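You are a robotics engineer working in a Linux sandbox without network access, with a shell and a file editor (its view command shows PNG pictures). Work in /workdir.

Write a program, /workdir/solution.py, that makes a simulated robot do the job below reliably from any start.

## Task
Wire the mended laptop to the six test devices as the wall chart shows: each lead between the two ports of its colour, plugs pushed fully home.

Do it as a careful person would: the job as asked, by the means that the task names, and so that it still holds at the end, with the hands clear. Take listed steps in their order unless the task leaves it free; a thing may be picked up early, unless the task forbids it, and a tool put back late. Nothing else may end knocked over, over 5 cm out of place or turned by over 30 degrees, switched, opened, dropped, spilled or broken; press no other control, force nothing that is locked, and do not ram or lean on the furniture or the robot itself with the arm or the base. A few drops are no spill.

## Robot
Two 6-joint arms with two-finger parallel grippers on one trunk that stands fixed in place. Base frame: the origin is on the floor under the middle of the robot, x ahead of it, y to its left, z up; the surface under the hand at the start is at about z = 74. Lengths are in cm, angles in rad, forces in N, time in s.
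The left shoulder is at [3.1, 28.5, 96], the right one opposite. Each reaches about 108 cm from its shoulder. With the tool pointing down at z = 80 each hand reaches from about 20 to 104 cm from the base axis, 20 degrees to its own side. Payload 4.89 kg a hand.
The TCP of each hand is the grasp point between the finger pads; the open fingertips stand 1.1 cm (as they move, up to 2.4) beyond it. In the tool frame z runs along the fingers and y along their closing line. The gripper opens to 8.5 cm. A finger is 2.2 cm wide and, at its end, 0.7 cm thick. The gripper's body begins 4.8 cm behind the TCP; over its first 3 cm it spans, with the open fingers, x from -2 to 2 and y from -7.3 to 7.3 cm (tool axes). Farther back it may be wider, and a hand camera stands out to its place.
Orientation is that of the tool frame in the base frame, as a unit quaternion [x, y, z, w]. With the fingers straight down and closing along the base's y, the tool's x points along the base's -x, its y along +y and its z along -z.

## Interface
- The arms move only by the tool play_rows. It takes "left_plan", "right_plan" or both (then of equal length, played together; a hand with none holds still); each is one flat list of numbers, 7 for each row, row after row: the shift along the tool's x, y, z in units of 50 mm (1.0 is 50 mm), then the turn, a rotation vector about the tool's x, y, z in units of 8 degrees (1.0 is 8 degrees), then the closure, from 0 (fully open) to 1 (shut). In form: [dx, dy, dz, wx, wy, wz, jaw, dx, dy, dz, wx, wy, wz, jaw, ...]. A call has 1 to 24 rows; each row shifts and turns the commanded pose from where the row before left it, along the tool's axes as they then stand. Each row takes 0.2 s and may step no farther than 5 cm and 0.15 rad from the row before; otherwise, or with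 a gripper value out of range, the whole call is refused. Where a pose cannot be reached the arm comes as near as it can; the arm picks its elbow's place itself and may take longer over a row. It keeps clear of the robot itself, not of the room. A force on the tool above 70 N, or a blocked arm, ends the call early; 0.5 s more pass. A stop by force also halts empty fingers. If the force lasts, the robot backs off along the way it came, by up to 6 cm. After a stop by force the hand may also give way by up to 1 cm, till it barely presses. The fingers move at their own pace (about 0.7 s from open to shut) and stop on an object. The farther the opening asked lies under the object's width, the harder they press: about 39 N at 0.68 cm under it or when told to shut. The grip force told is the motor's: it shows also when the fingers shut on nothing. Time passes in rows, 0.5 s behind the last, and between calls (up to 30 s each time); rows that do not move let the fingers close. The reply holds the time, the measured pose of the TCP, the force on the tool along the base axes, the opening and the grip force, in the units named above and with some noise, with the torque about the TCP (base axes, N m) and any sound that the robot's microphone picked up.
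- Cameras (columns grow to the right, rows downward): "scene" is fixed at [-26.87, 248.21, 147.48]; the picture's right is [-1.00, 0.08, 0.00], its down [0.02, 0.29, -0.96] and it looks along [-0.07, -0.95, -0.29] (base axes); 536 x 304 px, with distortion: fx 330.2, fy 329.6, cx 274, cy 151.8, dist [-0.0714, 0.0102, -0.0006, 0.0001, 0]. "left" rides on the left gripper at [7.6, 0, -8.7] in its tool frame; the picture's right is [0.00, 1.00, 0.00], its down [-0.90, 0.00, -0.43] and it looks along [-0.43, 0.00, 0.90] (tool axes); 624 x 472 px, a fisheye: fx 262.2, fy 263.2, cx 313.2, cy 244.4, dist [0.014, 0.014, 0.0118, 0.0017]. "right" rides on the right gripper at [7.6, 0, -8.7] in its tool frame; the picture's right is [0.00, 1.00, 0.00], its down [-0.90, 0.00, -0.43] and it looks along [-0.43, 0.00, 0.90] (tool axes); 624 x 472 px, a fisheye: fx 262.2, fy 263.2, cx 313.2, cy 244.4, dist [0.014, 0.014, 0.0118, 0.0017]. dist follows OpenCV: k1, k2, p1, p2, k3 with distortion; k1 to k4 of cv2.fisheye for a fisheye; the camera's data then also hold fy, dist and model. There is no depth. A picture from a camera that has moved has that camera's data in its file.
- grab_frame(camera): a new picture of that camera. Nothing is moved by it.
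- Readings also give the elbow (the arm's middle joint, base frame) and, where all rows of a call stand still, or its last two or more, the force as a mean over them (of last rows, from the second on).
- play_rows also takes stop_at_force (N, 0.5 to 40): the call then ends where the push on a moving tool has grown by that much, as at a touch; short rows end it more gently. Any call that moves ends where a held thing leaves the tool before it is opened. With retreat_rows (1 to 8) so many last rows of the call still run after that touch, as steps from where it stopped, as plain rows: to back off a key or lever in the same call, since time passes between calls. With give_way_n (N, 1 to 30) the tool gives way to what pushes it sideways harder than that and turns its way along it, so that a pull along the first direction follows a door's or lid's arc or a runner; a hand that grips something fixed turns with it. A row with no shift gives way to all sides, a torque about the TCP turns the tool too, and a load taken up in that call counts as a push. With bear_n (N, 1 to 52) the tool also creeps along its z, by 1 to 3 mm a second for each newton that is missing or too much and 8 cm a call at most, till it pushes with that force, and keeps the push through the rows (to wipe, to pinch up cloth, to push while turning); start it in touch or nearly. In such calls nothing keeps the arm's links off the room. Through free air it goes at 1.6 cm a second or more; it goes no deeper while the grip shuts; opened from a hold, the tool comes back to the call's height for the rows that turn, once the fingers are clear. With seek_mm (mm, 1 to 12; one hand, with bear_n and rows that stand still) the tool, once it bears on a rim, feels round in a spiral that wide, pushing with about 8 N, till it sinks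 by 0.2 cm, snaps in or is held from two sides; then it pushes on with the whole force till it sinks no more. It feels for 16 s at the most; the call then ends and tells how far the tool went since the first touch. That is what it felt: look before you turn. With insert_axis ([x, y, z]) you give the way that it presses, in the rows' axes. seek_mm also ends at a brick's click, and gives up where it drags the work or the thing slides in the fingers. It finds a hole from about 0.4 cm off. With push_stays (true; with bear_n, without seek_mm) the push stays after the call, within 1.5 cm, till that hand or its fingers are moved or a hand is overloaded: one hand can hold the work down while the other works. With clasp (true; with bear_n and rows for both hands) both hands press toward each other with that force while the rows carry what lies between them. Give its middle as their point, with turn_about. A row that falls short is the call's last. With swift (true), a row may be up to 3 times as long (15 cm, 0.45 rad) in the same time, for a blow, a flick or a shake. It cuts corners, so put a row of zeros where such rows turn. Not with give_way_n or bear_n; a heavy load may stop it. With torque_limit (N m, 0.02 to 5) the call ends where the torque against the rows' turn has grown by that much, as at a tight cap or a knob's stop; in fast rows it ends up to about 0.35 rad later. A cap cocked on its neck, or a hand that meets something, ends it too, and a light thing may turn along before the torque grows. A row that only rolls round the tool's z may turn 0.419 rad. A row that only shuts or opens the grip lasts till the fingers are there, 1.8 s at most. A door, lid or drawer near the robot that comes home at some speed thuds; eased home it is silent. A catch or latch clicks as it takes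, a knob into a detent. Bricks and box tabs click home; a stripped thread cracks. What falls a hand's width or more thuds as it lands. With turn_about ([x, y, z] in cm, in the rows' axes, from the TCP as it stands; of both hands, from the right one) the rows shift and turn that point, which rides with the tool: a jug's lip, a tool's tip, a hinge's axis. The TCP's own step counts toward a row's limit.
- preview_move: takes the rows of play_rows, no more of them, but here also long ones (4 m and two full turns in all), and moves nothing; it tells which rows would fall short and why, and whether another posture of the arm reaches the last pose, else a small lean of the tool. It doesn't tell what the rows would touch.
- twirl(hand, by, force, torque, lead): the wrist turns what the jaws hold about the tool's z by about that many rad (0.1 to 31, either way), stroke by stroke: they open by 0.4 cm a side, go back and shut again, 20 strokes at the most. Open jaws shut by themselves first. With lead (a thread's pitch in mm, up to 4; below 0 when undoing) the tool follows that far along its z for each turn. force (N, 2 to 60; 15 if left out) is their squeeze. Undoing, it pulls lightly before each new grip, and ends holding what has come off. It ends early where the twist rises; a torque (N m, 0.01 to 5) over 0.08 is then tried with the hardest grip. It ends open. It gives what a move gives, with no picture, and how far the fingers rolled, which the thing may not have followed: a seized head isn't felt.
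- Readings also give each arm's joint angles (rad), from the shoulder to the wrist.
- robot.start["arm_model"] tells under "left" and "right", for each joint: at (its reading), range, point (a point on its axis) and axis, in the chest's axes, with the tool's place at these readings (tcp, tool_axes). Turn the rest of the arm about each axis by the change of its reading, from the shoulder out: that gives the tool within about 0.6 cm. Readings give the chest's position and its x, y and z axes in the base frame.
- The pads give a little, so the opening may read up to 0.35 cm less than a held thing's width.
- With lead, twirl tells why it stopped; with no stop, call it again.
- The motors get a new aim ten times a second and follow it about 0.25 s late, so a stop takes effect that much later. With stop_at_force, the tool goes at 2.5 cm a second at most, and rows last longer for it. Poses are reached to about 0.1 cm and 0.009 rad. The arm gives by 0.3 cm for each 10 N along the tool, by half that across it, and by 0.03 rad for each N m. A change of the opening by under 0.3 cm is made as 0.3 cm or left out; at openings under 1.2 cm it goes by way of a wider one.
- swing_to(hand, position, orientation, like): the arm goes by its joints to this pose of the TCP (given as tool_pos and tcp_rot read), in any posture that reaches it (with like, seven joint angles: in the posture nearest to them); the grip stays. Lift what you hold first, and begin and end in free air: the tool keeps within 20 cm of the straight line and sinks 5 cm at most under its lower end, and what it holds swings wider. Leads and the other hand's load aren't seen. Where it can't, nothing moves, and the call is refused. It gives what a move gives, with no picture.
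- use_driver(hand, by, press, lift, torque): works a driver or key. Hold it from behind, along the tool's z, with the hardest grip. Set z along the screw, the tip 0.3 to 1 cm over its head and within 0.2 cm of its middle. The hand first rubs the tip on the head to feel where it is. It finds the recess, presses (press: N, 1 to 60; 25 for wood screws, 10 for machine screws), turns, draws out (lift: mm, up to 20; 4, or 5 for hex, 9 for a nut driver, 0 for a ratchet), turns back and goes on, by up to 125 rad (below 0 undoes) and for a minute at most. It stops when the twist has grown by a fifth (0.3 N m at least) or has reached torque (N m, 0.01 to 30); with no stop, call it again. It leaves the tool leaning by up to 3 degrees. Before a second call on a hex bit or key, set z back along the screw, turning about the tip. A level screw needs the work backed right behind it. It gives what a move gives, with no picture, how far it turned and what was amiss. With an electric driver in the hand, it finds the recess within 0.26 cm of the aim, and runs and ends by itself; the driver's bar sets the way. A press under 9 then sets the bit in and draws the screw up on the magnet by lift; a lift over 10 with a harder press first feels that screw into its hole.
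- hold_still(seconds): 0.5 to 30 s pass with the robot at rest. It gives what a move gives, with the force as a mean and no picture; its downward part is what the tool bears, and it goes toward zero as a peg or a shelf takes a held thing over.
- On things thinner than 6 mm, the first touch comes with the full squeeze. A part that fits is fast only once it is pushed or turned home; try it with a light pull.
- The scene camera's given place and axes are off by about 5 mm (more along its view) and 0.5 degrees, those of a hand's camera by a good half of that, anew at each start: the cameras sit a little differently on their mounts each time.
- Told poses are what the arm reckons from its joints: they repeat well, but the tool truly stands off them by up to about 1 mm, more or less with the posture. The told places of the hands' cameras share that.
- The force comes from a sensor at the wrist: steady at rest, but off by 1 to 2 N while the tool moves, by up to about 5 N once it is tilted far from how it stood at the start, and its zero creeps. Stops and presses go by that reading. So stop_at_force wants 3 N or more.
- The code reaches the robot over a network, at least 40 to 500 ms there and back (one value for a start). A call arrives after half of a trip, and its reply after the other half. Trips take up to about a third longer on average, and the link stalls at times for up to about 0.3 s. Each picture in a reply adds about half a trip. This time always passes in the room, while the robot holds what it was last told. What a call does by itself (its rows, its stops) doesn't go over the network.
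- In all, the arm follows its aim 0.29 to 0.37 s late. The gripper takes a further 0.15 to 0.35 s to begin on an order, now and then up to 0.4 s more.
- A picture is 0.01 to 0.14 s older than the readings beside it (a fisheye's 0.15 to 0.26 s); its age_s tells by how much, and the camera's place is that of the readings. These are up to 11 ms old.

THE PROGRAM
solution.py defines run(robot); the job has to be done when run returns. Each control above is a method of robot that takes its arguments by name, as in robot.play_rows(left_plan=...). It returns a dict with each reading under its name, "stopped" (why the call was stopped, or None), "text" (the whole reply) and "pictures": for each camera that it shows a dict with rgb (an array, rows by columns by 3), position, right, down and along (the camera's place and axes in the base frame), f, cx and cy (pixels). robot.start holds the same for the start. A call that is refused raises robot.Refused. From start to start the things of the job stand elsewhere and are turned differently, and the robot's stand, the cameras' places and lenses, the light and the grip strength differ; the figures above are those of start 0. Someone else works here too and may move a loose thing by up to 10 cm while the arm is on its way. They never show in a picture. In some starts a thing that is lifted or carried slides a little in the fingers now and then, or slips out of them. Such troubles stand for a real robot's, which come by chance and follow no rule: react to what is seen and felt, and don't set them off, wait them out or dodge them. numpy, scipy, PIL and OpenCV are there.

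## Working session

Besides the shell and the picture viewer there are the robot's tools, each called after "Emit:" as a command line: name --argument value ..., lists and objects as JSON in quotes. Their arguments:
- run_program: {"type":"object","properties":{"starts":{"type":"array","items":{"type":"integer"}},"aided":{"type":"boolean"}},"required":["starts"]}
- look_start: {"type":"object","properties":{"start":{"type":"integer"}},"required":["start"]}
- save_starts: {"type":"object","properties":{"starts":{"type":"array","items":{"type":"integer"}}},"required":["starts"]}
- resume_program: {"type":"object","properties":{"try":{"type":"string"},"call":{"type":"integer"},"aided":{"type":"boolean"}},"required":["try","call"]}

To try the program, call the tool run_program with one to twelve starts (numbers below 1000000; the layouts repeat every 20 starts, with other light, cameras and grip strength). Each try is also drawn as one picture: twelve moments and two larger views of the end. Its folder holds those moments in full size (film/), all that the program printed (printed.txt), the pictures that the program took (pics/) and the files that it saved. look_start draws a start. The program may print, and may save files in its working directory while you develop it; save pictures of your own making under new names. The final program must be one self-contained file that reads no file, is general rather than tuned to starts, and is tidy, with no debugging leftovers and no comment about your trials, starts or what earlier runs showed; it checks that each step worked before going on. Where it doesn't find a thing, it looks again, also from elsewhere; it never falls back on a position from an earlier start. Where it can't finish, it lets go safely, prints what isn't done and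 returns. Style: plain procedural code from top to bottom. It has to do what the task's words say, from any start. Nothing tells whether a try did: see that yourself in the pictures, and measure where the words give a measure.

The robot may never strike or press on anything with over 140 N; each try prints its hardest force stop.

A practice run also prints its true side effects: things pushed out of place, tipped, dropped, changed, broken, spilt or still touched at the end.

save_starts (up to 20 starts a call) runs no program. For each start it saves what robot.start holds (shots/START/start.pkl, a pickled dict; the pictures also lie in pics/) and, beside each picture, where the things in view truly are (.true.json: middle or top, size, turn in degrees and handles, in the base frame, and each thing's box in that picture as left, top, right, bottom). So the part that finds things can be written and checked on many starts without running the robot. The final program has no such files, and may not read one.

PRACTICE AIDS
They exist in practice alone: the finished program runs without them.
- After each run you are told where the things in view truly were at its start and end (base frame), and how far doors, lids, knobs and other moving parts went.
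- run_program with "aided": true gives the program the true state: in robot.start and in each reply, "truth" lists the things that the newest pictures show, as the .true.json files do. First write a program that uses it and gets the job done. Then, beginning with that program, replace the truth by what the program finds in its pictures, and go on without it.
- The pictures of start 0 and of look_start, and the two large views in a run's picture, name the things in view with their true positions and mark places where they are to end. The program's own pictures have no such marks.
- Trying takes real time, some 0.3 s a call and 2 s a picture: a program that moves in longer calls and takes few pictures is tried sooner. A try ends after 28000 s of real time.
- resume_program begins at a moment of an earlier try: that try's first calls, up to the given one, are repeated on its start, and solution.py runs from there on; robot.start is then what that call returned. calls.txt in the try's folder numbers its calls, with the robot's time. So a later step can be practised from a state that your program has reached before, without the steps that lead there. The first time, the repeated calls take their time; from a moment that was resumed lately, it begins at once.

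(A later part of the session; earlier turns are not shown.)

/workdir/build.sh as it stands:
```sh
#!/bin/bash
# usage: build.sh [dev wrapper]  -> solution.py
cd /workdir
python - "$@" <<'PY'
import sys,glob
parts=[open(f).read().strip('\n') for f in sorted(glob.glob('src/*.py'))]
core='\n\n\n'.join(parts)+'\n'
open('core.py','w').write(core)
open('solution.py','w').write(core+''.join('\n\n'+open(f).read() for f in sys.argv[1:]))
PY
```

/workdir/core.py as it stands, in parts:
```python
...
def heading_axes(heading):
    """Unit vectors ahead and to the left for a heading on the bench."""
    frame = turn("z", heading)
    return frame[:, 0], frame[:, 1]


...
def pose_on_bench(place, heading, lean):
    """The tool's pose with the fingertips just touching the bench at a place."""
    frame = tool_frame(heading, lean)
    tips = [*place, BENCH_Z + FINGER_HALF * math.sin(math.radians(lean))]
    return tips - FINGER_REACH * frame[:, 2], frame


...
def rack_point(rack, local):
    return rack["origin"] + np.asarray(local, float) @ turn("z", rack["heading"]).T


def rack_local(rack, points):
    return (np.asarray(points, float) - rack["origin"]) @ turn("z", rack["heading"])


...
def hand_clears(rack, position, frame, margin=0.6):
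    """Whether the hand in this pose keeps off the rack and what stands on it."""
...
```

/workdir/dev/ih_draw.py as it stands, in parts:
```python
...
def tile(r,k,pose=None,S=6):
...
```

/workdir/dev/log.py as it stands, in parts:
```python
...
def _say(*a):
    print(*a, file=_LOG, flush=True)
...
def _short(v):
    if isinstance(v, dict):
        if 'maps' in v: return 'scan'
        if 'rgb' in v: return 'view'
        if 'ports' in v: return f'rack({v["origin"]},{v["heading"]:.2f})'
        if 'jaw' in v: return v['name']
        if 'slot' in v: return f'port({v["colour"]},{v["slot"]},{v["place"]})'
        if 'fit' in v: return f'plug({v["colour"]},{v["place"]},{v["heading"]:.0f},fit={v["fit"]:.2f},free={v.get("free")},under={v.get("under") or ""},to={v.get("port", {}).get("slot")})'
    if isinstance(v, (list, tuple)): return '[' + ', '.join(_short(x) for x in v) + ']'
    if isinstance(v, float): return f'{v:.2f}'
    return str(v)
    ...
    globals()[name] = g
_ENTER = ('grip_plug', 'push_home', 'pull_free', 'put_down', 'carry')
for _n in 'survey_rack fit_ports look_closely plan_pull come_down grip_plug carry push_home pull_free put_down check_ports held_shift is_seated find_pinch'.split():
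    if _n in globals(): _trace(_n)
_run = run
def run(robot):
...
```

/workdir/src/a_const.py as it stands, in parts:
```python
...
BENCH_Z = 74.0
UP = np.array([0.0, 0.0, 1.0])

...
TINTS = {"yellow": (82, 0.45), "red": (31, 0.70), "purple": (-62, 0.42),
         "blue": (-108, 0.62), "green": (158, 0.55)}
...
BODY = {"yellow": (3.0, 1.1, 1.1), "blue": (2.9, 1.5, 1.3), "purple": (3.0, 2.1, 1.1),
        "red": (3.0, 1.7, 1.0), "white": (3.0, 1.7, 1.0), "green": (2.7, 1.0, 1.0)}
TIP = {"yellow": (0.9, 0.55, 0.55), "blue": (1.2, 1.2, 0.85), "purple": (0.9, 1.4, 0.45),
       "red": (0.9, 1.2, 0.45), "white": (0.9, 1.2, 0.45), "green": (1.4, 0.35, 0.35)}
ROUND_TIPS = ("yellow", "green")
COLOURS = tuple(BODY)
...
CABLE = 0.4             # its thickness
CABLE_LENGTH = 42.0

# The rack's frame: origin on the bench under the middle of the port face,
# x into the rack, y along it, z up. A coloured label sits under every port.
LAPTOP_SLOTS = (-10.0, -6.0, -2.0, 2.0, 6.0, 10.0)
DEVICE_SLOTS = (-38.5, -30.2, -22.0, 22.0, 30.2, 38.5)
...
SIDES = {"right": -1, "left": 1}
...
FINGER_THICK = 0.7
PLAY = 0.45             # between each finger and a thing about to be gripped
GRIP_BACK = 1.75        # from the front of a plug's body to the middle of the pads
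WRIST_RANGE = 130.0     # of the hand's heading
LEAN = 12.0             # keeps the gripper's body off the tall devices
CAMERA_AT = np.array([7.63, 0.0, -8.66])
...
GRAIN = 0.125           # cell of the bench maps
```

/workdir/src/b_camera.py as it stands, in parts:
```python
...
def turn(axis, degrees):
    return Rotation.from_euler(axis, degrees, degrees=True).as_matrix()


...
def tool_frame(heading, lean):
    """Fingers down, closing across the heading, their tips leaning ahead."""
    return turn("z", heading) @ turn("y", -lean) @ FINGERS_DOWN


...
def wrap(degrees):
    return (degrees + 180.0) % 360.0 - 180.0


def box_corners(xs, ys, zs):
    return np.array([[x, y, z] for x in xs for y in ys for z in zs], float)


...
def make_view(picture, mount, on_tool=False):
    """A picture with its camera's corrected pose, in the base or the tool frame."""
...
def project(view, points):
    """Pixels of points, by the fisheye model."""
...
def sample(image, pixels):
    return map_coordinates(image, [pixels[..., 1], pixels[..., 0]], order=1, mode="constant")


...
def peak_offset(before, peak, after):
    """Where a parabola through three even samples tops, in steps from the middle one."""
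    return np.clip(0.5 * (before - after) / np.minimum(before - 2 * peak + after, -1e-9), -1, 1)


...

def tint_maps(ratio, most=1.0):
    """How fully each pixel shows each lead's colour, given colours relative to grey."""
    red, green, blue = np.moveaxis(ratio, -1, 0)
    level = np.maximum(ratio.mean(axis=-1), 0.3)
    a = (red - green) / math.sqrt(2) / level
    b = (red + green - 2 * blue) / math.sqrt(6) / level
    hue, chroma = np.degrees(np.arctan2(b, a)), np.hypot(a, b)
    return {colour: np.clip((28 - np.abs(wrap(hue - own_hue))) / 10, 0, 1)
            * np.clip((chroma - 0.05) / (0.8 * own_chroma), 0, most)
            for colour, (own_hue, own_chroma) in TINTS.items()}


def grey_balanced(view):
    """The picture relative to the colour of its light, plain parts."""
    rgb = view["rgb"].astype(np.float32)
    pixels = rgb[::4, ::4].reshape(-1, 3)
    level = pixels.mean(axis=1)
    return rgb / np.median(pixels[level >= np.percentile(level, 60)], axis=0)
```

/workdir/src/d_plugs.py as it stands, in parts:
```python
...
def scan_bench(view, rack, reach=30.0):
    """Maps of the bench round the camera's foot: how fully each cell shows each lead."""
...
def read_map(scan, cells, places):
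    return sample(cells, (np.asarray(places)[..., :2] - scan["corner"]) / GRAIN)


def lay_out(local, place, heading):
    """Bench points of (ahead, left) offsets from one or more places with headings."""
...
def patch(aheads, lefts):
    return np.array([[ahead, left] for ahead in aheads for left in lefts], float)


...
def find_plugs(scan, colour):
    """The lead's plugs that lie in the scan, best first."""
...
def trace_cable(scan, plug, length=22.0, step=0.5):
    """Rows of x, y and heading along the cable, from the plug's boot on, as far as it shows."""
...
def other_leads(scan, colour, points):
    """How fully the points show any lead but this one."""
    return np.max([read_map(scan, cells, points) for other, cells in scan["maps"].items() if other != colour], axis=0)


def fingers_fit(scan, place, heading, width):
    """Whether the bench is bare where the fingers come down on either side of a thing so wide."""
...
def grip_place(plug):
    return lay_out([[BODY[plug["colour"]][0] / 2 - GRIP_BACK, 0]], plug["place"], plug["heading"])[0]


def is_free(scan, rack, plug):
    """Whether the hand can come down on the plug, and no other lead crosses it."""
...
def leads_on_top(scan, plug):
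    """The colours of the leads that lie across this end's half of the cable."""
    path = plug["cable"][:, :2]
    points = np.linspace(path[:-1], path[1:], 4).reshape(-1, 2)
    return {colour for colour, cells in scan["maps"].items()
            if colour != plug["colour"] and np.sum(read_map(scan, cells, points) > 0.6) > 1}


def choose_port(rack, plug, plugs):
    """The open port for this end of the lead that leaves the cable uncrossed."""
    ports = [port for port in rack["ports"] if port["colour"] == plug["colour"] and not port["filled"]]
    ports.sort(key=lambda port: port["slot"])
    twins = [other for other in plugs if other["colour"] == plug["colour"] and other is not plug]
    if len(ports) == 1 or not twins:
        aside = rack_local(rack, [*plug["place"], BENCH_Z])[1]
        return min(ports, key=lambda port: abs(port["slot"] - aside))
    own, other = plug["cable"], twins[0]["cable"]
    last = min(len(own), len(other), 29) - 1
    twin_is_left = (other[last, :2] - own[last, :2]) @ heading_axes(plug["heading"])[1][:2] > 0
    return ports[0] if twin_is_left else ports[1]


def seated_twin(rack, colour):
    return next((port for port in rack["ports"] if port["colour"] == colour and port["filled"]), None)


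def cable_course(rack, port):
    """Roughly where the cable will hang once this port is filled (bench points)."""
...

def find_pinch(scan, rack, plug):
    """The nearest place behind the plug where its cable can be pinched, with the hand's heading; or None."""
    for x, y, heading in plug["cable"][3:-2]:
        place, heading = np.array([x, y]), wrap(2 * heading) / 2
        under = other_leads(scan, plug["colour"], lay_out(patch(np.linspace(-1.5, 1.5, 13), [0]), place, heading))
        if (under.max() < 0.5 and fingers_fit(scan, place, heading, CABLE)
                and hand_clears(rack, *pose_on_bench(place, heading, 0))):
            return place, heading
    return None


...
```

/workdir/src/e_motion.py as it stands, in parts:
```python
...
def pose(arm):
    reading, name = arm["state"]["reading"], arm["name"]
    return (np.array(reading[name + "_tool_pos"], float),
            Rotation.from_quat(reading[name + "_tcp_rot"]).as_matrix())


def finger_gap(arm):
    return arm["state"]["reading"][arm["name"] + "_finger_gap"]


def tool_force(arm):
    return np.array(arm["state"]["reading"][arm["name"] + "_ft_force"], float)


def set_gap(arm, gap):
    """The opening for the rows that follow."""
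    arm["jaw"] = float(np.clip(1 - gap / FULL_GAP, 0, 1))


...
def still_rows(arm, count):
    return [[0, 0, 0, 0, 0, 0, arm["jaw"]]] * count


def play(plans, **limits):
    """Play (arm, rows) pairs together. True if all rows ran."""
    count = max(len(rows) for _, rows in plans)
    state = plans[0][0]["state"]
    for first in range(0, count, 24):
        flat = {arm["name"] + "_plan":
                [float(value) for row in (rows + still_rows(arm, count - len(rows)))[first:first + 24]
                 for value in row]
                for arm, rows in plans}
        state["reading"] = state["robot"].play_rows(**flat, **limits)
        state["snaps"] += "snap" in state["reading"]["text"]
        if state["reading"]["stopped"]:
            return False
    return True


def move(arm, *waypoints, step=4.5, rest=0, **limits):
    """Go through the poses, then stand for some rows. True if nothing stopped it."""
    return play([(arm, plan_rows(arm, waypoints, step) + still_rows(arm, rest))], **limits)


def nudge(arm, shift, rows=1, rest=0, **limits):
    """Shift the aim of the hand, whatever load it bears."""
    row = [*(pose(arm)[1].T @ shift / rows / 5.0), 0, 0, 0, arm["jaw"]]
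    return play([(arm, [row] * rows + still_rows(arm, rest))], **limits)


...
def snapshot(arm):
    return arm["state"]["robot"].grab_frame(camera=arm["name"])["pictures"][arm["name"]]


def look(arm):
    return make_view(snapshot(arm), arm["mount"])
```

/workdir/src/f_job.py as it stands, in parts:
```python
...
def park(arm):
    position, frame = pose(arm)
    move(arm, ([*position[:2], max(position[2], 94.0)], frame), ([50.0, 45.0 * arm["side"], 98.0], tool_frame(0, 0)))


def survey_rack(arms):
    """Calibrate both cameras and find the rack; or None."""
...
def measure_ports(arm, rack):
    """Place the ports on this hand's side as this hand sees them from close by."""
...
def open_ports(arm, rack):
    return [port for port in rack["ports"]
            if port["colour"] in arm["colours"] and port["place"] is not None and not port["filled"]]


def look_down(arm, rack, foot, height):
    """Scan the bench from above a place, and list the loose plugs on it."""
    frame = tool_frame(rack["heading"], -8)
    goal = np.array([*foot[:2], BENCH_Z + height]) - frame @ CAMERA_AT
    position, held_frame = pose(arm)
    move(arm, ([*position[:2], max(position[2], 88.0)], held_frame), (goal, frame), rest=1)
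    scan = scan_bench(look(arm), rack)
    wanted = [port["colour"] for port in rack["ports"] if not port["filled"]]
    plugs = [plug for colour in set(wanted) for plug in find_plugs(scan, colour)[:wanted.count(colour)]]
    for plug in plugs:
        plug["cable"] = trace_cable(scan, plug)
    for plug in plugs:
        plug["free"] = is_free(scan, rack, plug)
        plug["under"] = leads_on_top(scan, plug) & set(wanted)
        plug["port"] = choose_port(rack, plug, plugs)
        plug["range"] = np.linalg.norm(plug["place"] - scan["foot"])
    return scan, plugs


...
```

View /workdir/v/m.png

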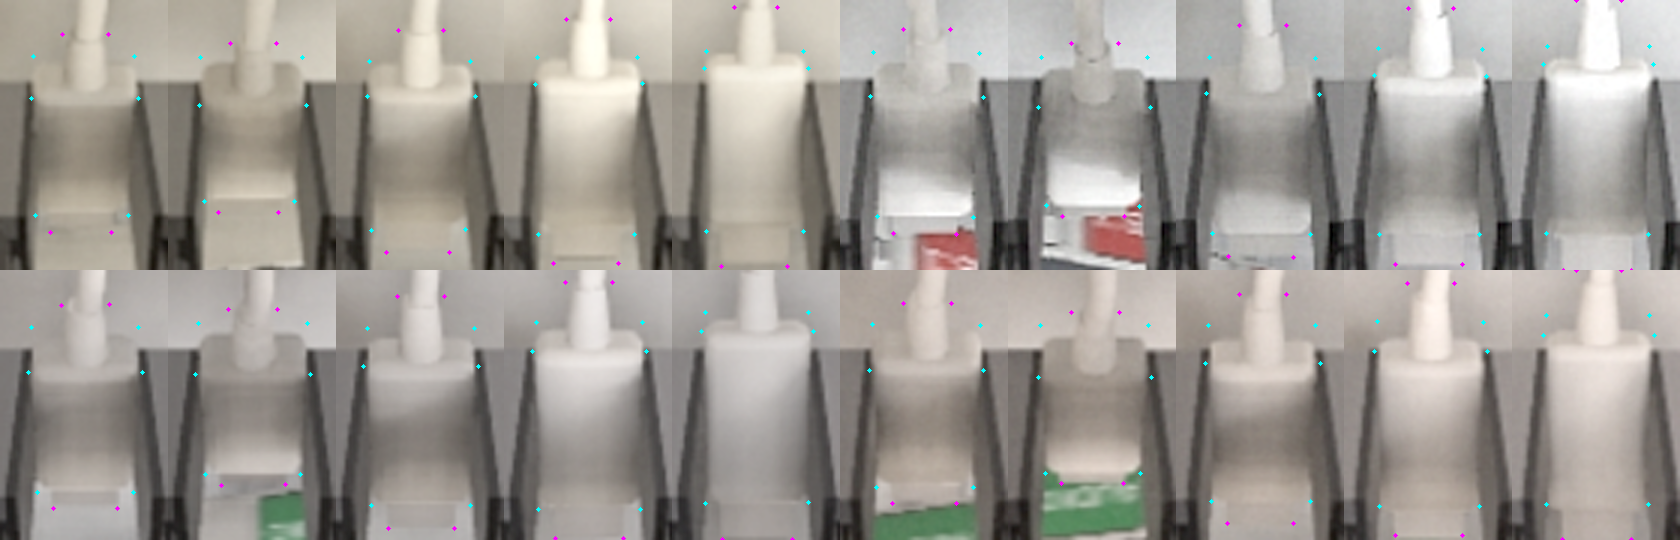

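```bash
cd /workdir && cp -r src v/src_ctx2 && python - <<'EOF'
import re
# ---- camera helpers
s=open('src/b_camera.py').read()
old=s[s.index('def tint_maps'):s.index('def grey_balanced')]
new='''def opponents(ratio):
    """The red-green and yellow-blue parts of colours given relative to grey."""
    red, green, blue = np.moveaxis(ratio, -1, 0)
    return (red - green) / math.sqrt(2), (red + green - 2 * blue) / math.sqrt(6)


def tint_maps(ratio, most=1.0):
    """How fully each pixel shows each lead's colour, given colours relative to grey."""
    a, b = opponents(ratio)
    hue, chroma = np.degrees(np.arctan2(b, a)), np.hypot(a, b) / np.maximum(ratio.mean(axis=-1), 0.3)
    return {colour: np.clip((28 - np.abs(wrap(hue - own_hue))) / 10, 0, 1)
            * np.clip((chroma - 0.05) / (0.8 * own_chroma), 0, most)
            for colour, (own_hue, own_chroma) in TINTS.items()}


'''
s=s.replace(old,new)
s=s.rstrip('\n')+'''


def lead_image(view, colour):
    """An image that rises with a lead's colour."""
    ratio = gaussian_filter(grey_balanced(view), (0.6, 0.6, 0))
    if colour == "white":
        return 0.5 * np.log(ratio.mean(axis=2) + 0.3)
    (a, b), (hue, chroma) = opponents(ratio), TINTS[colour]
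    return (a * math.cos(math.radians(hue)) + b * math.sin(math.radians(hue))) / chroma
'''
open('src/b_camera.py','w').write(s)
EOF
cat > src/d_plugs2.py <<'EOF'
# ------------------------------------------------------- a plug seen from behind

def edge_pixels(view, colour, middle, axes, end):
    """Pixels on a body's upper front (end 1) or lower rear (end -1) edge, beside its tip and boot."""
    length, width, height = BODY[colour]
    inset = ROUNDING[colour]
    lefts = np.outer([-1, 1], width / 2 - np.array([0.1, 0.15, 0.2])).ravel()
    return project(view, middle + box_corners([end * (length / 2 - inset)], lefts, [end * (height / 2 - inset)]) @ axes.T)


def find_body_edge(view, image, colour, middle, axes, end, reach):
    """The picture row of that edge, looked for round where it is expected; or None."""
    pixels = edge_pixels(view, colour, middle, axes, end)
    steps = end * np.arange(reach + 1, -reach - 1.01, -0.25)
    values = sample(image, pixels + np.outer(steps, [0, 1])[:, None]).mean(axis=1)
    rise = values[8:] - values[:-8]
    best = 1 + rise[1:-1].argmax()
    if rise[best] < (0.06 if end > 0 else 0.025) or rise[best] < rise.max():
        return None
    return pixels[:, 1].mean() + steps[4 + best] - 0.25 * end * peak_offset(*rise[best - 1:best + 2])


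def held_plug(colour, rest, ahead=0.0, up=0.0, pitch=0.0):
    """A plug in the tool frame, shifted and pitched nose down from where its middle would lie at rest."""
    length = BODY[colour][0]
    rise = length / 2 * abs(math.sin(math.radians(pitch)))
    middle, axes = rest + [ahead, 0, up + rise] @ tool_frame(0, LEAN), tool_frame(0, LEAN + pitch).T
    return {"colour": colour, "rest": rest, "pitch": pitch, "middle": middle, "axes": axes,
            "tip": middle + (length / 2 + TIP[colour][0]) * axes[:, 0]}


def see_held(view, held):
    """The held plug as its outline shows it; or None."""
    colour, rest = held["colour"], held["rest"]
    image = lead_image(view, colour)
    rows = {end: find_body_edge(view, image, colour, held["middle"], held["axes"], end, 12) for end in (1, -1)}
    if rows[1] is None:
        return None

    def misfit(change):
        trial = held_plug(colour, rest, *change)
        return [edge_pixels(view, colour, trial["middle"], trial["axes"], end)[:, 1].mean() - row
                for end, row in rows.items() if row is not None] + [2 * change[1], (change[2] - held["pitch"]) / 20]

    # One camera can't tell a shift ahead from a shift up. Ahead takes what the place at rest leaves open.
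    fit = least_squares(misfit, [0, 0, held["pitch"]], bounds=([-0.1, -2, -45], [0.1, 2, 45]),
                        x_scale=[0.1, 0.1, 3.0], diff_step=None)
    return held_plug(colour, rest, *fit.x)


def plug_standoff(view, rack, port):
    """How far the body of the port's plug stands off the port face; or None if none shows there."""
    colour, axes = port["colour"], turn("z", rack["heading"])
    home = port["place"] - BODY[colour][0] / 2 * axes[:, 0]
    row = find_body_edge(view, lead_image(view, colour), colour, home - 0.4 * axes[:, 0], axes, 1, 9)
    if row is None:
        return None
    at_home, at_one = (edge_pixels(view, colour, home - out * axes[:, 0], axes, 1)[:, 1].mean() for out in (0, 1))
    return (row - at_home) / (at_one - at_home)
EOF
python - <<'EOF'
s=open('/workdir/src/a_const.py').read()
s=s.replace('''ROUND_TIPS =''','''ROUNDING = {"yellow": 0.09, "blue": 0.12, "purple": 0.09, "red": 0.09, "white": 0.08, "green": 0.07}
ROUND_TIPS =''')
open('/workdir/src/a_const.py','w').write(s)
EOF
./build.sh dev/log.py; cat > dev/ih_test.py <<'EOF'
import sys; sys.path[:0]=['.','dev']
from ih_fit import *
lv=tool_frame(0,LEAN)
for c in COLOURS:
  for kind in ('run','cal'):
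    E=[];N=0
    for r in D:
        if r['colour']!=c or r['kind']!=kind or r['lean']<0: continue
        v=make_view(r['pics'][1],r['mount'],on_tool=True)
        p=r['lean']-12; cen=r['centre']*[1,0,1]
        rest=cen-[0,0,BODY[c][0]/2*abs(math.sin(math.radians(p)))]@lv
        h=see_held(v,held_plug(c,rest))
        if h is None: N+=1; continue
        t=held_plug(c,rest,pitch=p); d=tool_frame(0,LEAN+p)@(h['tip']-t['tip'])
        E.append([d[0],d[2],h['pitch']-p])
    E=np.array(E); m=np.median(E,0); mad=1.48*np.median(abs(E-m),0)
    print(f'{c:7s}{kind} none={N} med',m,'mad',mad,'out',*[e for e in E if abs(e[1])>.12 or abs(e[2])>3.5][:5])
EOF
python dev/ih_test.py
```

```text
yellow run none=0 med [ 0.07  0.   -0.03] mad [0.04 0.02 0.35] out
yellow cal none=0 med [ 0.08 -0.04  1.18] mad [0.04 0.02 0.66] out
blue   run none=0 med [ 0.06  0.04 -0.5 ] mad [0.05 0.04 0.64] out
blue   cal none=0 med [0.09 0.01 0.71] mad [0.01 0.06 1.21] out [ 0.09 -0.16  2.57]
purple run none=0 med [ 0.07  0.07 -0.84] mad [0.04 0.05 0.52] out [ 0.04  0.15 -2.08] [ 0.08 -0.1   6.57] [ 0.05 -0.15 12.  ]
purple cal none=0 med [ 0.02 -0.01  0.69] mad [0.03 0.04 1.08] out
red    run none=0 med [ 0.07  0.05 -0.57] mad [0.05 0.04 0.39] out
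red    cal none=0 med [0.09 0.01 0.14] mad [0.02 0.03 0.6 ] out
white  run none=0 med [ 0.07  0.03 -0.43] mad [0.04 0.02 0.32] out
white  cal none=7 med [ 0.1   0.2  -4.44] mad [0.   0.3  4.15] out [ 0.1   0.2  -7.22] [ 0.05  0.51 -4.44] [0.09 0.48 4.  ] [ 0.1   0.2  -7.24]
green  run none=0 med [ 0.07  0.01 -0.19] mad [0.03 0.07 1.05] out [-0.09  0.21 -2.66] [ 0.07 -0.2   8.18]
green  cal none=0 med [ 0.06 -0.04  1.02] mad [0.05 0.04 0.79] out [ 0.06 -0.13  2.17] [ 0.1  -0.12  2.07]
```

```bash
cd /workdir && cat > dev/ih_test2.py <<'EOF'
import sys; sys.path[:0]=['.','dev']
from ih_fit import *
from ih_draw import tile
lv=tool_frame(0,LEAN); T=[]
for r in D:
    if r['kind']!='run': continue
    c=r['colour']; v=make_view(r['pics'][1],r['mount'],on_tool=True)
    rest=r['centre']*[1,0,1]+[0,0,.06]@lv
    t=held_plug(c,rest); h=see_held(v,t); d=lv@(h['tip']-t['tip'])
    if abs(d[2])>.07 or abs(h['pitch'])>2.5:
        im=lead_image(v,c)
        print(r['name'],c,d,round(h['pitch'],1),[round(find_body_edge(v,im,c,t['middle'],t['axes'],e,12)-edge_pixels(v,c,t['middle'],t['axes'],e)[:,1].mean(),1) for e in (1,-1)])
        T.append(np.vstack([tile(r,0,S=4),tile(r,1,S=4)]))
cv2.imwrite('v/m.png',np.hstack(T)[...,::-1])
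EOF
python dev/ih_test2.py
```

```text
Traceback (most recent call last):
  File "/workdir/dev/ih_test2.py", line 11, in <module>
    im=lead_image(v,c)
TypeError: lead_image() missing 1 required positional argument: 'mode'
```

View /workdir/v/m.png

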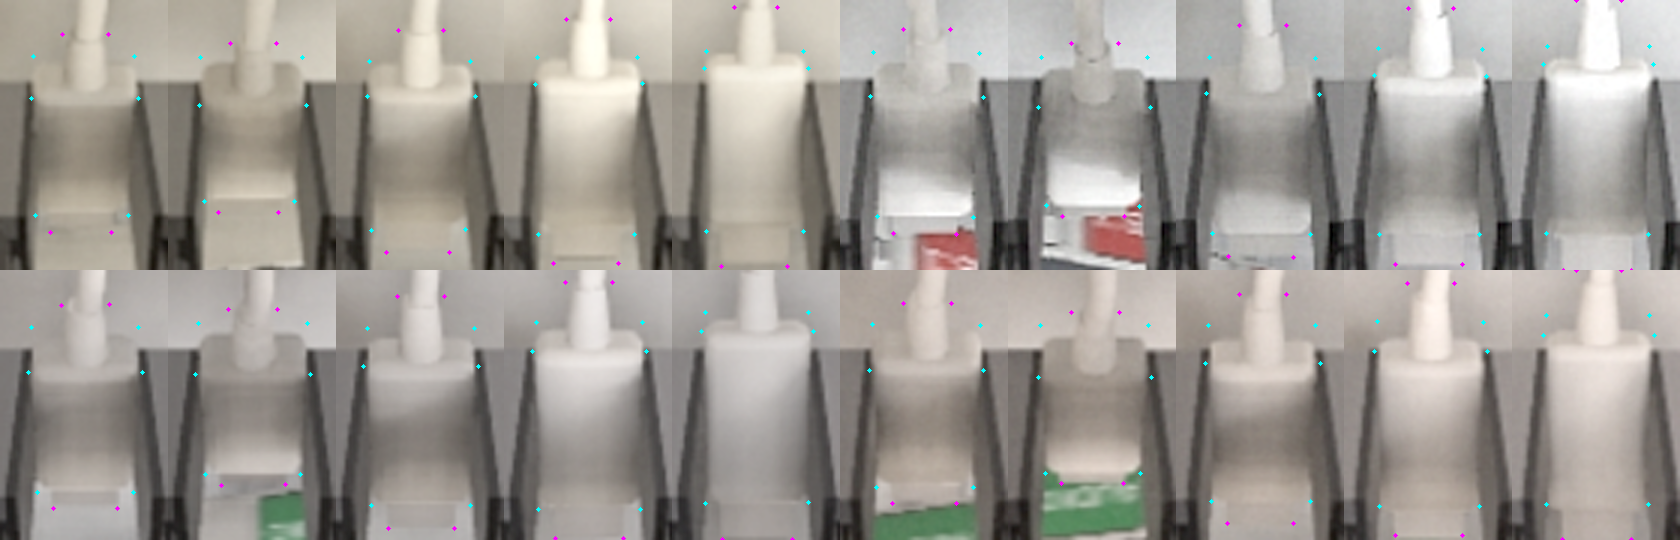

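```bash
cd /workdir && sed -i 's/im=lead_image(v,c)/im=core.lead_image(v,c)/' dev/ih_test2.py && python dev/ih_test2.py
```

```text
009_start1:400 yellow [ 0.07  0.   -0.09] 3.6 [np.float64(0.7), np.float64(3.0)]
009_start14:433 purple [0.   0.   0.11] -1.5 [np.float64(1.1), np.float64(0.3)]
009_start16:170 purple [-0.01  0.    0.08] -1.1 [np.float64(0.7), np.float64(0.1)]
009_start16:272 purple [0.03 0.   0.07] -1.0 [np.float64(1.1), np.float64(0.7)]
009_start2:175 green [-0.1   0.    0.14] -2.3 [np.float64(0.0), np.float64(-1.5)]
009_start2:379 purple [ 0.07  0.   -0.15] 6.5 [np.float64(0.9), np.float64(4.7)]
009_start5:371 green [ 0.07  0.   -0.25] 8.2 [np.float64(0.9), np.float64(5.5)]
009_start5:415 green [ 0.03  0.   -0.1 ] 3.0 [np.float64(0.3), np.float64(1.8)]
009_start5:466 purple [ 0.05  0.   -0.21] 11.9 [np.float64(1.6), np.float64(9.0)]
009_start8:33 white [-0.06  0.    0.08] -1.1 [np.float64(0.1), np.float64(-0.7)]
009_start8:158 green [-0.08  0.    0.07] -0.9 [np.float64(-0.3), np.float64(-1.0)]
```

```bash
cd /workdir && python - <<'EOF'
s=open('src/d_plugs.py').read()
a=s.index('def choose_port'); b=s.index('def seated_twin')
s=s[:a]+'''def bench_to_rack(rack, places):
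    """Depth (below zero before the port face) and place along the rack of bench points."""
    return (np.asarray(places) - rack["origin"][:2]) @ turn("z", rack["heading"])[:2, :2]


def choose_port(rack, plug, plugs):
    """The open port for this end of the lead: the two ends keep their order along the rack."""
    ports = [port for port in rack["ports"] if port["colour"] == plug["colour"] and not port["filled"]]
    ports.sort(key=lambda port: port["slot"])
    aside = bench_to_rack(rack, plug["place"])[1]
    twins = [other for other in plugs if other["colour"] == plug["colour"] and other is not plug]
    if len(ports) == 1 or not twins:
        return min(ports, key=lambda port: abs(port["slot"] - aside))
    return ports[0] if aside < bench_to_rack(rack, twins[0]["place"])[1] else ports[1]


'''+s[b:]
a=s.index('def find_pinch')
s=s[:a]+'''def find_pinch(scan, rack, plug, skip):
    """The nearest place behind the plug where its cable can be pinched, with the hand's heading; or None."""
    for x, y, heading in plug["cable"][3 + skip:-2]:
        place, heading = np.array([x, y]), wrap(2 * heading) / 2
        under = other_leads(scan, plug["colour"], lay_out(patch(np.linspace(-1.5, 1.5, 13), [0]), place, heading))
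        if (under.max() < 0.5 and fingers_fit(scan, place, heading, CABLE)
                and hand_clears(rack, *pose_on_bench(place, heading, 0))):
            return place, heading
    return None


def spot_costs(scan, rack, plug, places, headings):
    """How badly each place and heading suits the plug: crowded, near an edge, turned away or out of its cable's reach."""
    taken = (np.max(list(scan["maps"].values()), axis=0) > 0.5).astype(np.uint8)
    own = np.vstack([lay_out([[2.0, 0]], plug["place"], plug["heading"]), plug["cable"][:28, :2]])
    moving = cv2.polylines(np.zeros_like(taken), [np.int32((own - scan["corner"]) / GRAIN)], False, 1, 20)
    taken[(moving > 0) & (scan["maps"][plug["colour"]] > 0.1)] = 0
    taken = cv2.morphologyEx(taken, cv2.MORPH_OPEN, np.ones((2, 2), np.uint8))
    room = cv2.distanceTransform(1 - taken, cv2.DIST_L2, 3) * GRAIN

    body, boot, tail = np.moveaxis(lay_out([[0, 0], [-3, 0], [-7, 0]], places, headings), -2, 0)
    depth, aside = bench_to_rack(rack, places).T
    costs = (-3 * np.minimum(read_map(scan, room, body), 4.0) - np.minimum(read_map(scan, room, boot), 2.0)
             - 2 * read_map(scan, scan["seen"], body) + np.abs(wrap(headings - rack["heading"])) / 30
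             + np.maximum(0, 8 + depth) + np.maximum(0, np.abs(aside) - 48) + 2 * np.maximum(0, NEAREST_X - tail[:, 0]))
    twin = seated_twin(rack, plug["colour"])
    if twin is not None:
        costs += 2 * np.maximum(0, np.linalg.norm(tail - twin["place"][:2], axis=1) + 14 - CABLE_LENGTH)
    return costs


def plan_pull(scan, rack, plug, pinch):
    """The shift of the pinched cable that trails its plug to a bare spot, and the plug's turn on the way."""
    link = plug["place"] - pinch
    span, bearing = np.linalg.norm(link), math.degrees(math.atan2(link[1], link[0]))
    swerves, distances = patch(np.arange(-120, 121, 15), (4, 6, 8, 10, 12, 15, 18)).T
    shifts = -distances[:, None] * lay_out([[1, 0]], [0, 0], bearing + swerves)[:, 0]
    swings = swerves - np.degrees(2 * np.arctan(np.tan(np.radians(swerves) / 2) * np.exp(-distances / span)))
    places = lay_out([[span, 0]], pinch + shifts, bearing + swings)[:, 0]
    costs = (spot_costs(scan, rack, plug, places, bearing + swings) + 0.15 * distances + np.abs(swerves) / 60
             + 2 * np.maximum(0, 8 + bench_to_rack(rack, pinch + shifts)[:, 0]))
    best = costs.argmin()
    return shifts[best], swings[best]


def bare_spot(scan, rack, plug):
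    """A place before the plug's port where it can be laid down."""
    local = patch(np.arange(-30, -8), plug["port"]["slot"] + np.arange(-16, 17))
    places = lay_out(local, rack["origin"], rack["heading"])
    costs = spot_costs(scan, rack, plug, places, np.full(len(places), rack["heading"]))
    return places[np.argmin(costs + 0.15 * np.linalg.norm(places - plug["port"]["place"][:2], axis=1))]
'''
open('src/d_plugs.py','w').write(s)

s=open('src/a_const.py').read()
s=s.replace('''UP = np.array''','''NEAREST_X = 36.0        # nothing is laid nearer to the bench's edge
UP = np.array''')
s=s.replace('''PLAY = 0.45 ''','''TOUCH_GIVE = 0.06       # how far the fingertips seem to sink into the bench at a touch
STIFFNESS = 32.0        # of the arm, in N for each cm
PLAY = 0.45 ''')
open('src/a_const.py','w').write(s)

s=open('src/d_plugs2.py').read()
s=s.replace('''x_scale=[0.1, 0.1, 3.0], diff_step=None)''','''x_scale=[0.1, 0.1, 3.0])''')
s=s.replace('''return {"colour": colour, "rest": rest, "pitch": pitch,''','''return {"colour": colour, "rest": rest, "up": up, "pitch": pitch,''')
open('src/d_plugs2.py','w').write(s)

s=open('src/e_motion.py').read()
s=s.replace('''state["snaps"] += "snap" in state["reading"]["text"]''','''state["snaps"] += "snap" in str(state["reading"].get("heard"))''')
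s=s.replace('''def look(arm):
    return make_view(snapshot(arm), arm["mount"])''','''def look(arm, on_tool=False):
    return make_view(snapshot(arm), arm["mount"], on_tool)''')
open('src/e_motion.py','w').write(s)

s=open('src/f_job.py').read()
head=s[:s.index('def look_down')]
s=head+'''def hover(arm, rack, foot, height, lean):
    """Take a picture with the camera this high above a place."""
    frame = tool_frame(rack["heading"], lean)
    goal = np.array([*foot[:2], BENCH_Z + height]) - frame @ CAMERA_AT
    position, held_frame = pose(arm)
    move(arm, ([*position[:2], max(position[2], 88.0)], held_frame), (goal, frame), rest=1)
    return look(arm)


def look_down(arm, rack, foot, height):
    """The loose plugs on the bench as seen from above a place."""
    scan = scan_bench(hover(arm, rack, foot, height, -8), rack)
    wanted = [port["colour"] for port in rack["ports"] if not port["filled"]]
    plugs = [plug for colour in COLOURS if colour in wanted
             for plug in find_plugs(scan, colour)[:wanted.count(colour)]]
    for plug in plugs:
        plug["scan"], plug["range"] = scan, np.linalg.norm(plug["place"] - scan["foot"])
        plug["cable"] = trace_cable(scan, plug)
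        plug["free"] = is_free(scan, rack, plug)
        plug["under"] = leads_on_top(scan, plug) & set(wanted)
    return plugs


def list_plugs(arm, rack):
    """The loose plugs round this hand's side of the bench, each as seen from nearest."""
    plugs = []
    for x, y in ((-8, 15), (-8, 36), (-25, 34), (-25, 10), (-8, -8), (-25, -12), (-16, 50)):
        plugs += look_down(arm, rack, rack_point(rack, [x, y * arm["side"], 0]), 34)
        plugs.sort(key=lambda plug: plug["range"])
        plugs = [plug for i, plug in enumerate(plugs)
                 if all(np.linalg.norm(plug["place"] - other["place"]) > 1.2 for other in plugs[:i])]
        own = [plug for plug in plugs if plug["colour"] in arm["colours"]]
        if len(own) >= len(open_ports(arm, rack)) or (own and x < -8):
            break
    for plug in plugs:
        plug["port"] = choose_port(rack, plug, plugs)
    return plugs


def effort(rack, plug, plugs):
    """Low for a free plug of an uppermost lead that drags nothing along and whose cable will cover no other plug."""
    course = cable_course(rack, plug["port"])
    covers = sum(np.linalg.norm(course - other["place"], axis=1).min() < 3.0 for other in plugs if other is not plug)
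    ends = [other for other in plugs if other["colour"] == plug["colour"]]
    under = any(end["under"] for end in ends)
    depth, aside = bench_to_rack(rack, plug["place"])
    travel = abs(aside - plug["port"]["slot"])
    drag = 0.0
    if seated_twin(rack, plug["colour"]) is None:
        shortest = min(abs(bench_to_rack(rack, end["place"])[1] - end["port"]["slot"]) for end in ends)
        drag = max(0.0, travel - max(shortest + 3.0, 12.0))
    return 400 * (not plug["free"]) + 200 * under + 40 * covers + 35 * drag + abs(depth) + 0.5 * travel


def look_closely(arm, rack, guess):
    """The plug as seen from right above it; or None if it is no longer there."""
    plugs = [plug for plug in look_down(arm, rack, guess["place"] + [-2.0, 0.0], 24)
             if plug["colour"] == guess["colour"] and np.linalg.norm(plug["place"] - guess["place"]) < 2.5]
    if not plugs:
        return None
    plug = min(plugs, key=lambda plug: np.linalg.norm(plug["place"] - guess["place"]))
    return dict(plug, port=guess["port"], overview=guess["scan"])


# ------------------------------------------------------------------ handling

def come_down(arm, place, heading, lean, gap):
    """Lower the fingers round a place until they touch. How high over the bench that is."""
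    goal, frame = pose_on_bench(place, heading, lean)
    set_gap(arm, gap)
    move(arm, ([*goal[:2], pose(arm)[0][2]], frame), (goal + 1.8 * UP, frame), rest=1)
    if move(arm, (goal + 0.5 * UP, frame), step=0.5, stop_at_force=5):
        move(arm, (goal - 0.4 * UP, frame), step=0.1, stop_at_force=3.5)
    return pose(arm)[0][2] - goal[2] + TOUCH_GIVE


def shut(arm):
    set_gap(arm, 0)
    play([(arm, still_rows(arm, 2))])
    return finger_gap(arm)


def holds(arm, colour):
    return abs(finger_gap(arm) - BODY[colour][1]) < 0.2


def let_go(arm):
    """Open a little, back off along the fingers, and rise."""
    set_gap(arm, finger_gap(arm) + 2 * PLAY)
    play([(arm, still_rows(arm, 2))])
    position, frame = pose(arm)
    clear = position - 3.0 * frame[:, 2]
    move(arm, (clear, frame), (clear + 5.0 * UP, frame))


def pull_free(arm, rack, plug, skip):
    """Pinch the plug's cable and trail the plug to a bare spot."""
    pinch = find_pinch(plug["scan"], rack, plug, skip)
    if pinch is None:
        return
    place, heading = pinch
    shift, swing = plan_pull(plug["overview"], rack, plug, place)
    if come_down(arm, place, heading, 0, CABLE + 2 * PLAY) < 0.3 and 0.1 < shut(arm) < CABLE + 0.2:
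        position, frame = pose(arm)
        turned = tool_frame(np.clip(heading + swing, -WRIST_RANGE, WRIST_RANGE), 0)
        move(arm, (position + 0.6 * UP, frame), (position + [*shift, 0.6], turned), step=2.0, stop_at_force=7)
    let_go(arm)


def grip_plug(arm, plug):
    """Grip a plug where it lies. The plug in the tool frame; or None."""
    colour = plug["colour"]
    _, width, height = BODY[colour]
    landing = come_down(arm, grip_place(plug), plug["heading"], LEAN, width + 2 * PLAY)
    if landing > 0.3:
        return None
    shut(arm)
    position, frame = pose(arm)
    rest = ([*plug["place"], BENCH_Z + landing + height / 2] - position) @ frame * [1, 0, 1]
    return held_plug(colour, rest) if holds(arm, colour) else None


def pose_at_port(rack, port, held, distance):
    """The tool's pose with the held plug level and its tip this far before the port."""
    frame = tool_frame(rack["heading"], LEAN + held["pitch"])
    return port["place"] - distance * heading_axes(rack["heading"])[0] - frame @ held["tip"], frame


def tip_offset(arm, rack, port, held):
    """Where the held plug's tip is from the port's mouth, along the rack's axes."""
    position, frame = pose(arm)
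    return (position + frame @ held["tip"] - port["place"]) @ turn("z", rack["heading"])


def carry(arm, rack, port, held):
    """Bring the held plug before its port, over the hanging cables. True if nothing caught and it is still held."""
    position, frame = pose(arm)
    x, y, z = rack_local(rack, position)
    staging, level = pose_at_port(rack, port, held, 7.0)
    out = rack_point(rack, [min(x, rack_local(rack, staging)[0]), y, z + 5.0])
    return move(arm, (position + 2.5 * UP, frame), (out, frame), (staging + 1.4 * UP, level),
                pose_at_port(rack, port, held, 1.8), step=2.0, stop_at_force=8) and holds(arm, held["colour"])


def line_up(arm, rack, port, held, lift):
    """Bring the tip close before the port in small steps, each making up for the last one's error."""
    for distance in (1.2, 0.8, 0.45):
        nudge(arm, turn("z", rack["heading"]) @ ([-distance, 0, lift] - tip_offset(arm, rack, port, held)), rest=1)


def press(arm, rack, travel, force):
    """Push toward the rack until the force is met, then take the load off."""
    ahead, resting = heading_axes(rack["heading"])[0], tool_force(arm)
    travel += force / STIFFNESS + 0.3
    nudge(arm, travel * ahead, rows=min(24, math.ceil(travel / 0.1)), stop_at_force=force)
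    load = (resting - tool_force(arm)) @ ahead
    if load > 4.0:
        nudge(arm, -load / STIFFNESS * ahead)


def push_home(arm, rack, port, held):
    """Push the lined-up plug in, harder once it has entered. True if it snapped home."""
    snaps = arm["state"]["snaps"]
    for force in (22, 34):
        press(arm, rack, TIP[port["colour"]][0] - tip_offset(arm, rack, port, held)[0], force)
        if arm["state"]["snaps"] > snaps:
            press(arm, rack, 0.0, 16)
            return True
        if tip_offset(arm, rack, port, held)[0] < 0.25:
            break
    return False


def seat_plug(arm, rack, port, held):
    """Seat the plug that is held before its port, trying a little higher and lower if it jams. True if it is home."""
    ahead = heading_axes(rack["heading"])[0]
    for lift in (0.0, 0.0, 0.15, -0.15, 0.3, -0.3):
        line_up(arm, rack, port, held, lift)
        seen = see_held(look(arm, on_tool=True), held)
        if seen is None or not hand_clears(rack, *pose_at_port(rack, port, seen, -TIP[port["colour"]][0]), 0.15):
            return False
        if abs(seen["pitch"] - held["pitch"]) > 3.0 or abs(seen["up"] - held["up"]) > 0.08:
            held = seen
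            move(arm, pose_at_port(rack, port, held, 1.8), step=0.7)
            line_up(arm, rack, port, held, lift)
        if push_home(arm, rack, port, held):
            return True
        depth = tip_offset(arm, rack, port, held)[0]
        nudge(arm, -(depth + 1.8) * ahead, rows=5)
        if not holds(arm, port["colour"]):
            return False
        if depth < 0.25:    # it met the face, which tells how far ahead of the fingers it is
            rest = held["rest"] + [0.05 - depth, 0, 0] @ tool_frame(0, LEAN)
            held = held_plug(held["colour"], rest, 0.0, held["up"], held["pitch"])
    return False


def put_down(arm, rack, plug):
    """Lay the held plug on a bare spot, or as near to it as its cable lets it go."""
    goal, frame = pose_on_bench(bare_spot(plug["overview"], rack, plug), rack["heading"], LEAN)
    position, held_frame = pose(arm)
    x, y, _ = rack_local(rack, position)
    move(arm, (rack_point(rack, [min(x, -9.0), y, 8.0]), held_frame), (goal + 5.0 * UP, frame),
         step=2.0, stop_at_force=10)
    position, frame = pose(arm)
    move(arm, ([*position[:2], goal[2] + 0.1], frame), step=0.4, stop_at_force=5)


def take_plug(arm, rack, plug):
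    """Take a free plug to its port. True if it is home."""
    port, held = plug["port"], grip_plug(arm, plug)
    if held is not None:
        port["filled"] = carry(arm, rack, port, held) and seat_plug(arm, rack, port, held)
        if not port["filled"] and holds(arm, plug["colour"]):
            put_down(arm, rack, plug)
    let_go(arm)
    return port["filled"]


def press_again(arm, rack, port, standoff):
    """Grip a plug that stands off its port and push it home."""
    colour = port["colour"]
    length, width, height = BODY[colour]
    goal, frame = pose_on_bench(port["place"][:2], rack["heading"], LEAN)
    goal = goal - (GRIP_BACK + standoff) * heading_axes(rack["heading"])[0]
    goal[2] += port["place"][2] - height / 2 - BENCH_Z
    clear = goal - 3.0 * frame[:, 2]
    set_gap(arm, width + 2 * PLAY)
    move(arm, (clear + 8.0 * UP, frame), (clear, frame), rest=1)
    if move(arm, (goal, frame), step=0.5, stop_at_force=5):
        shut(arm)
        if holds(arm, colour):
            press(arm, rack, standoff, 30)
    let_go(arm)


# ------------------------------------------------------------------- the job

def wire_side(arm, rack, patient):
    """Seat this hand's plugs; if patient, only while one lies free and uppermost."""
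    setbacks = dict.fromkeys(arm["colours"], 0)
    while open_ports(arm, rack):
        plugs = list_plugs(arm, rack)
        own = [plug for plug in plugs if setbacks.get(plug["colour"], MOST_SETBACKS) < MOST_SETBACKS]
        if not own:
            break
        guess = min(own, key=lambda plug: effort(rack, plug, plugs) + 30 * setbacks[plug["colour"]])
        if patient and effort(rack, guess, plugs) >= 200:
            break
        plug, count = look_closely(arm, rack, guess), setbacks[guess["colour"]]
        if plug is not None and (not plug["free"] or count % 4 == 3):
            pull_free(arm, rack, plug, 2 * (count // 2 % 3))
        elif plug is not None and take_plug(arm, rack, plug):
            continue
        setbacks[guess["colour"]] += 1
    park(arm)


def standoffs(arm, rack, ports):
    """How far the plug of each of some neighbouring ports stands off; None where none shows from either side."""
    middle = np.mean([port["slot"] for port in ports])
    found = [None] * len(ports)
    for aside in (0.0, 3.0, -3.0):
        view = hover(arm, rack, rack_point(rack, [-12.0, middle + aside, 0]), 25.0, 8)
        found = [old if old is not None and old < HOME else plug_standoff(view, rack, port)
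                 for old, port in zip(found, ports)]
        if all(standoff is not None and standoff < HOME for standoff in found):
            break
    return found


def inspect_side(arm, rack):
    """Look at this hand's seated plugs, press those that stand off, and reopen the ports whose plug is not home."""
    for slots in (DEVICE_SLOTS, LAPTOP_SLOTS):
        ports = [port for port in rack["ports"]
                 if port["colour"] in arm["colours"] and port["slot"] in slots and port["filled"]]
        for port, standoff in zip(ports, standoffs(arm, rack, ports) if ports else []):
            for _ in range(2):
                if standoff is not None and standoff >= HOME:
                    press_again(arm, rack, port, standoff)
                    standoff, = standoffs(arm, rack, [port])
            port["filled"] = standoff is not None and standoff < HOME
    park(arm)


def run(robot):
    state = {"robot": robot, "reading": robot.start, "snaps": 0}
    arms = [{"name": name, "side": side, "state": state, "jaw": 0.0, "mount": None} for name, side in SIDES.items()]
    rack = survey_rack(arms)
    if rack is None:
        print("Not done: the rack of devices was not found, so no lead is wired.")
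        return
    for arm in arms:
        arm["colours"] = [port["colour"] for port in rack["ports"]
                          if port["slot"] in DEVICE_SLOTS and port["slot"] * arm["side"] > 0]
        park(arm)
    for arm in arms:
        measure_ports(arm, rack)
        park(arm)
    for arm in arms:
        wire_side(arm, rack, patient=True)
    for _ in range(3):
        for arm in arms:
            if open_ports(arm, rack):
                wire_side(arm, rack, patient=False)
        for arm in arms:
            inspect_side(arm, rack)
        if all(port["filled"] for port in rack["ports"]):
            return
    for port in rack["ports"]:
        if not port["filled"]:
            where = "the laptop" if port["slot"] in LAPTOP_SLOTS else "its device"
            print(f"Not done: the {port['colour']} lead is not home in {where}.")
'''
open('src/f_job.py','w').write(s)
s=open('src/a_const.py').read()
s=s.replace('''CABLE_LENGTH = 42.0
''','''CABLE_LENGTH = 42.0
HOME = 0.3              # a seated plug seems to stand off its port by less than this
MOST_SETBACKS = 8       # with one lead, in one round
''')
open('src/a_const.py','w').write(s)

s=open('dev/log.py').read()
s=s.replace("""        if 'fit' in v:""","""        if 'pitch' in v: return f'held({v["colour"]},tip={v["tip"]},up={v["up"]:.2f},pitch={v["pitch"]:.1f})'
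        if 'fit' in v:""")
s=s.replace("_ENTER = ('grip_plug', 'push_home', 'pull_free', 'put_down', 'carry')","_ENTER = ('grip_plug', 'seat_plug', 'pull_free', 'put_down', 'press_again', 'wire_side', 'inspect_side')")
s=s.replace("put_down check_ports held_shift is_seated find_pinch","put_down see_held seat_plug press_again wire_side inspect_side standoffs bare_spot find_pinch")
s=s.replace("_run = run","""_list = list_plugs
def list_plugs(arm, rack):
    plugs = _list(arm, rack)
    _say('  efforts', *[f"{p['colour']}{bench_to_rack(rack, p['place']).round().astype(int)}>{p['port']['slot']:.0f}:{effort(rack, p, plugs):.0f}" for p in plugs if p['colour'] in arm['colours']])
    return plugs
_press, _push = press, push_home
def push_home(arm, rack, port, held):
    global _AT
    _AT = (port, held)
    _say('   start', tip_offset(arm, rack, port, held))
    return _push(arm, rack, port, held)
def press(arm, rack, travel, force):
    _press(arm, rack, travel, force)
    o = tip_offset(arm, rack, *_AT)
    _say('   pressed', force, 'short', round(TIP[_AT[0]['colour']][0] - o[0], 2), o[1:], arm['state']['snaps'])
_run = run""")
open('dev/log.py','w').write(s)
EOF
./build.sh dev/log.py && python -c "import core"
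```

```text
(no output)
```

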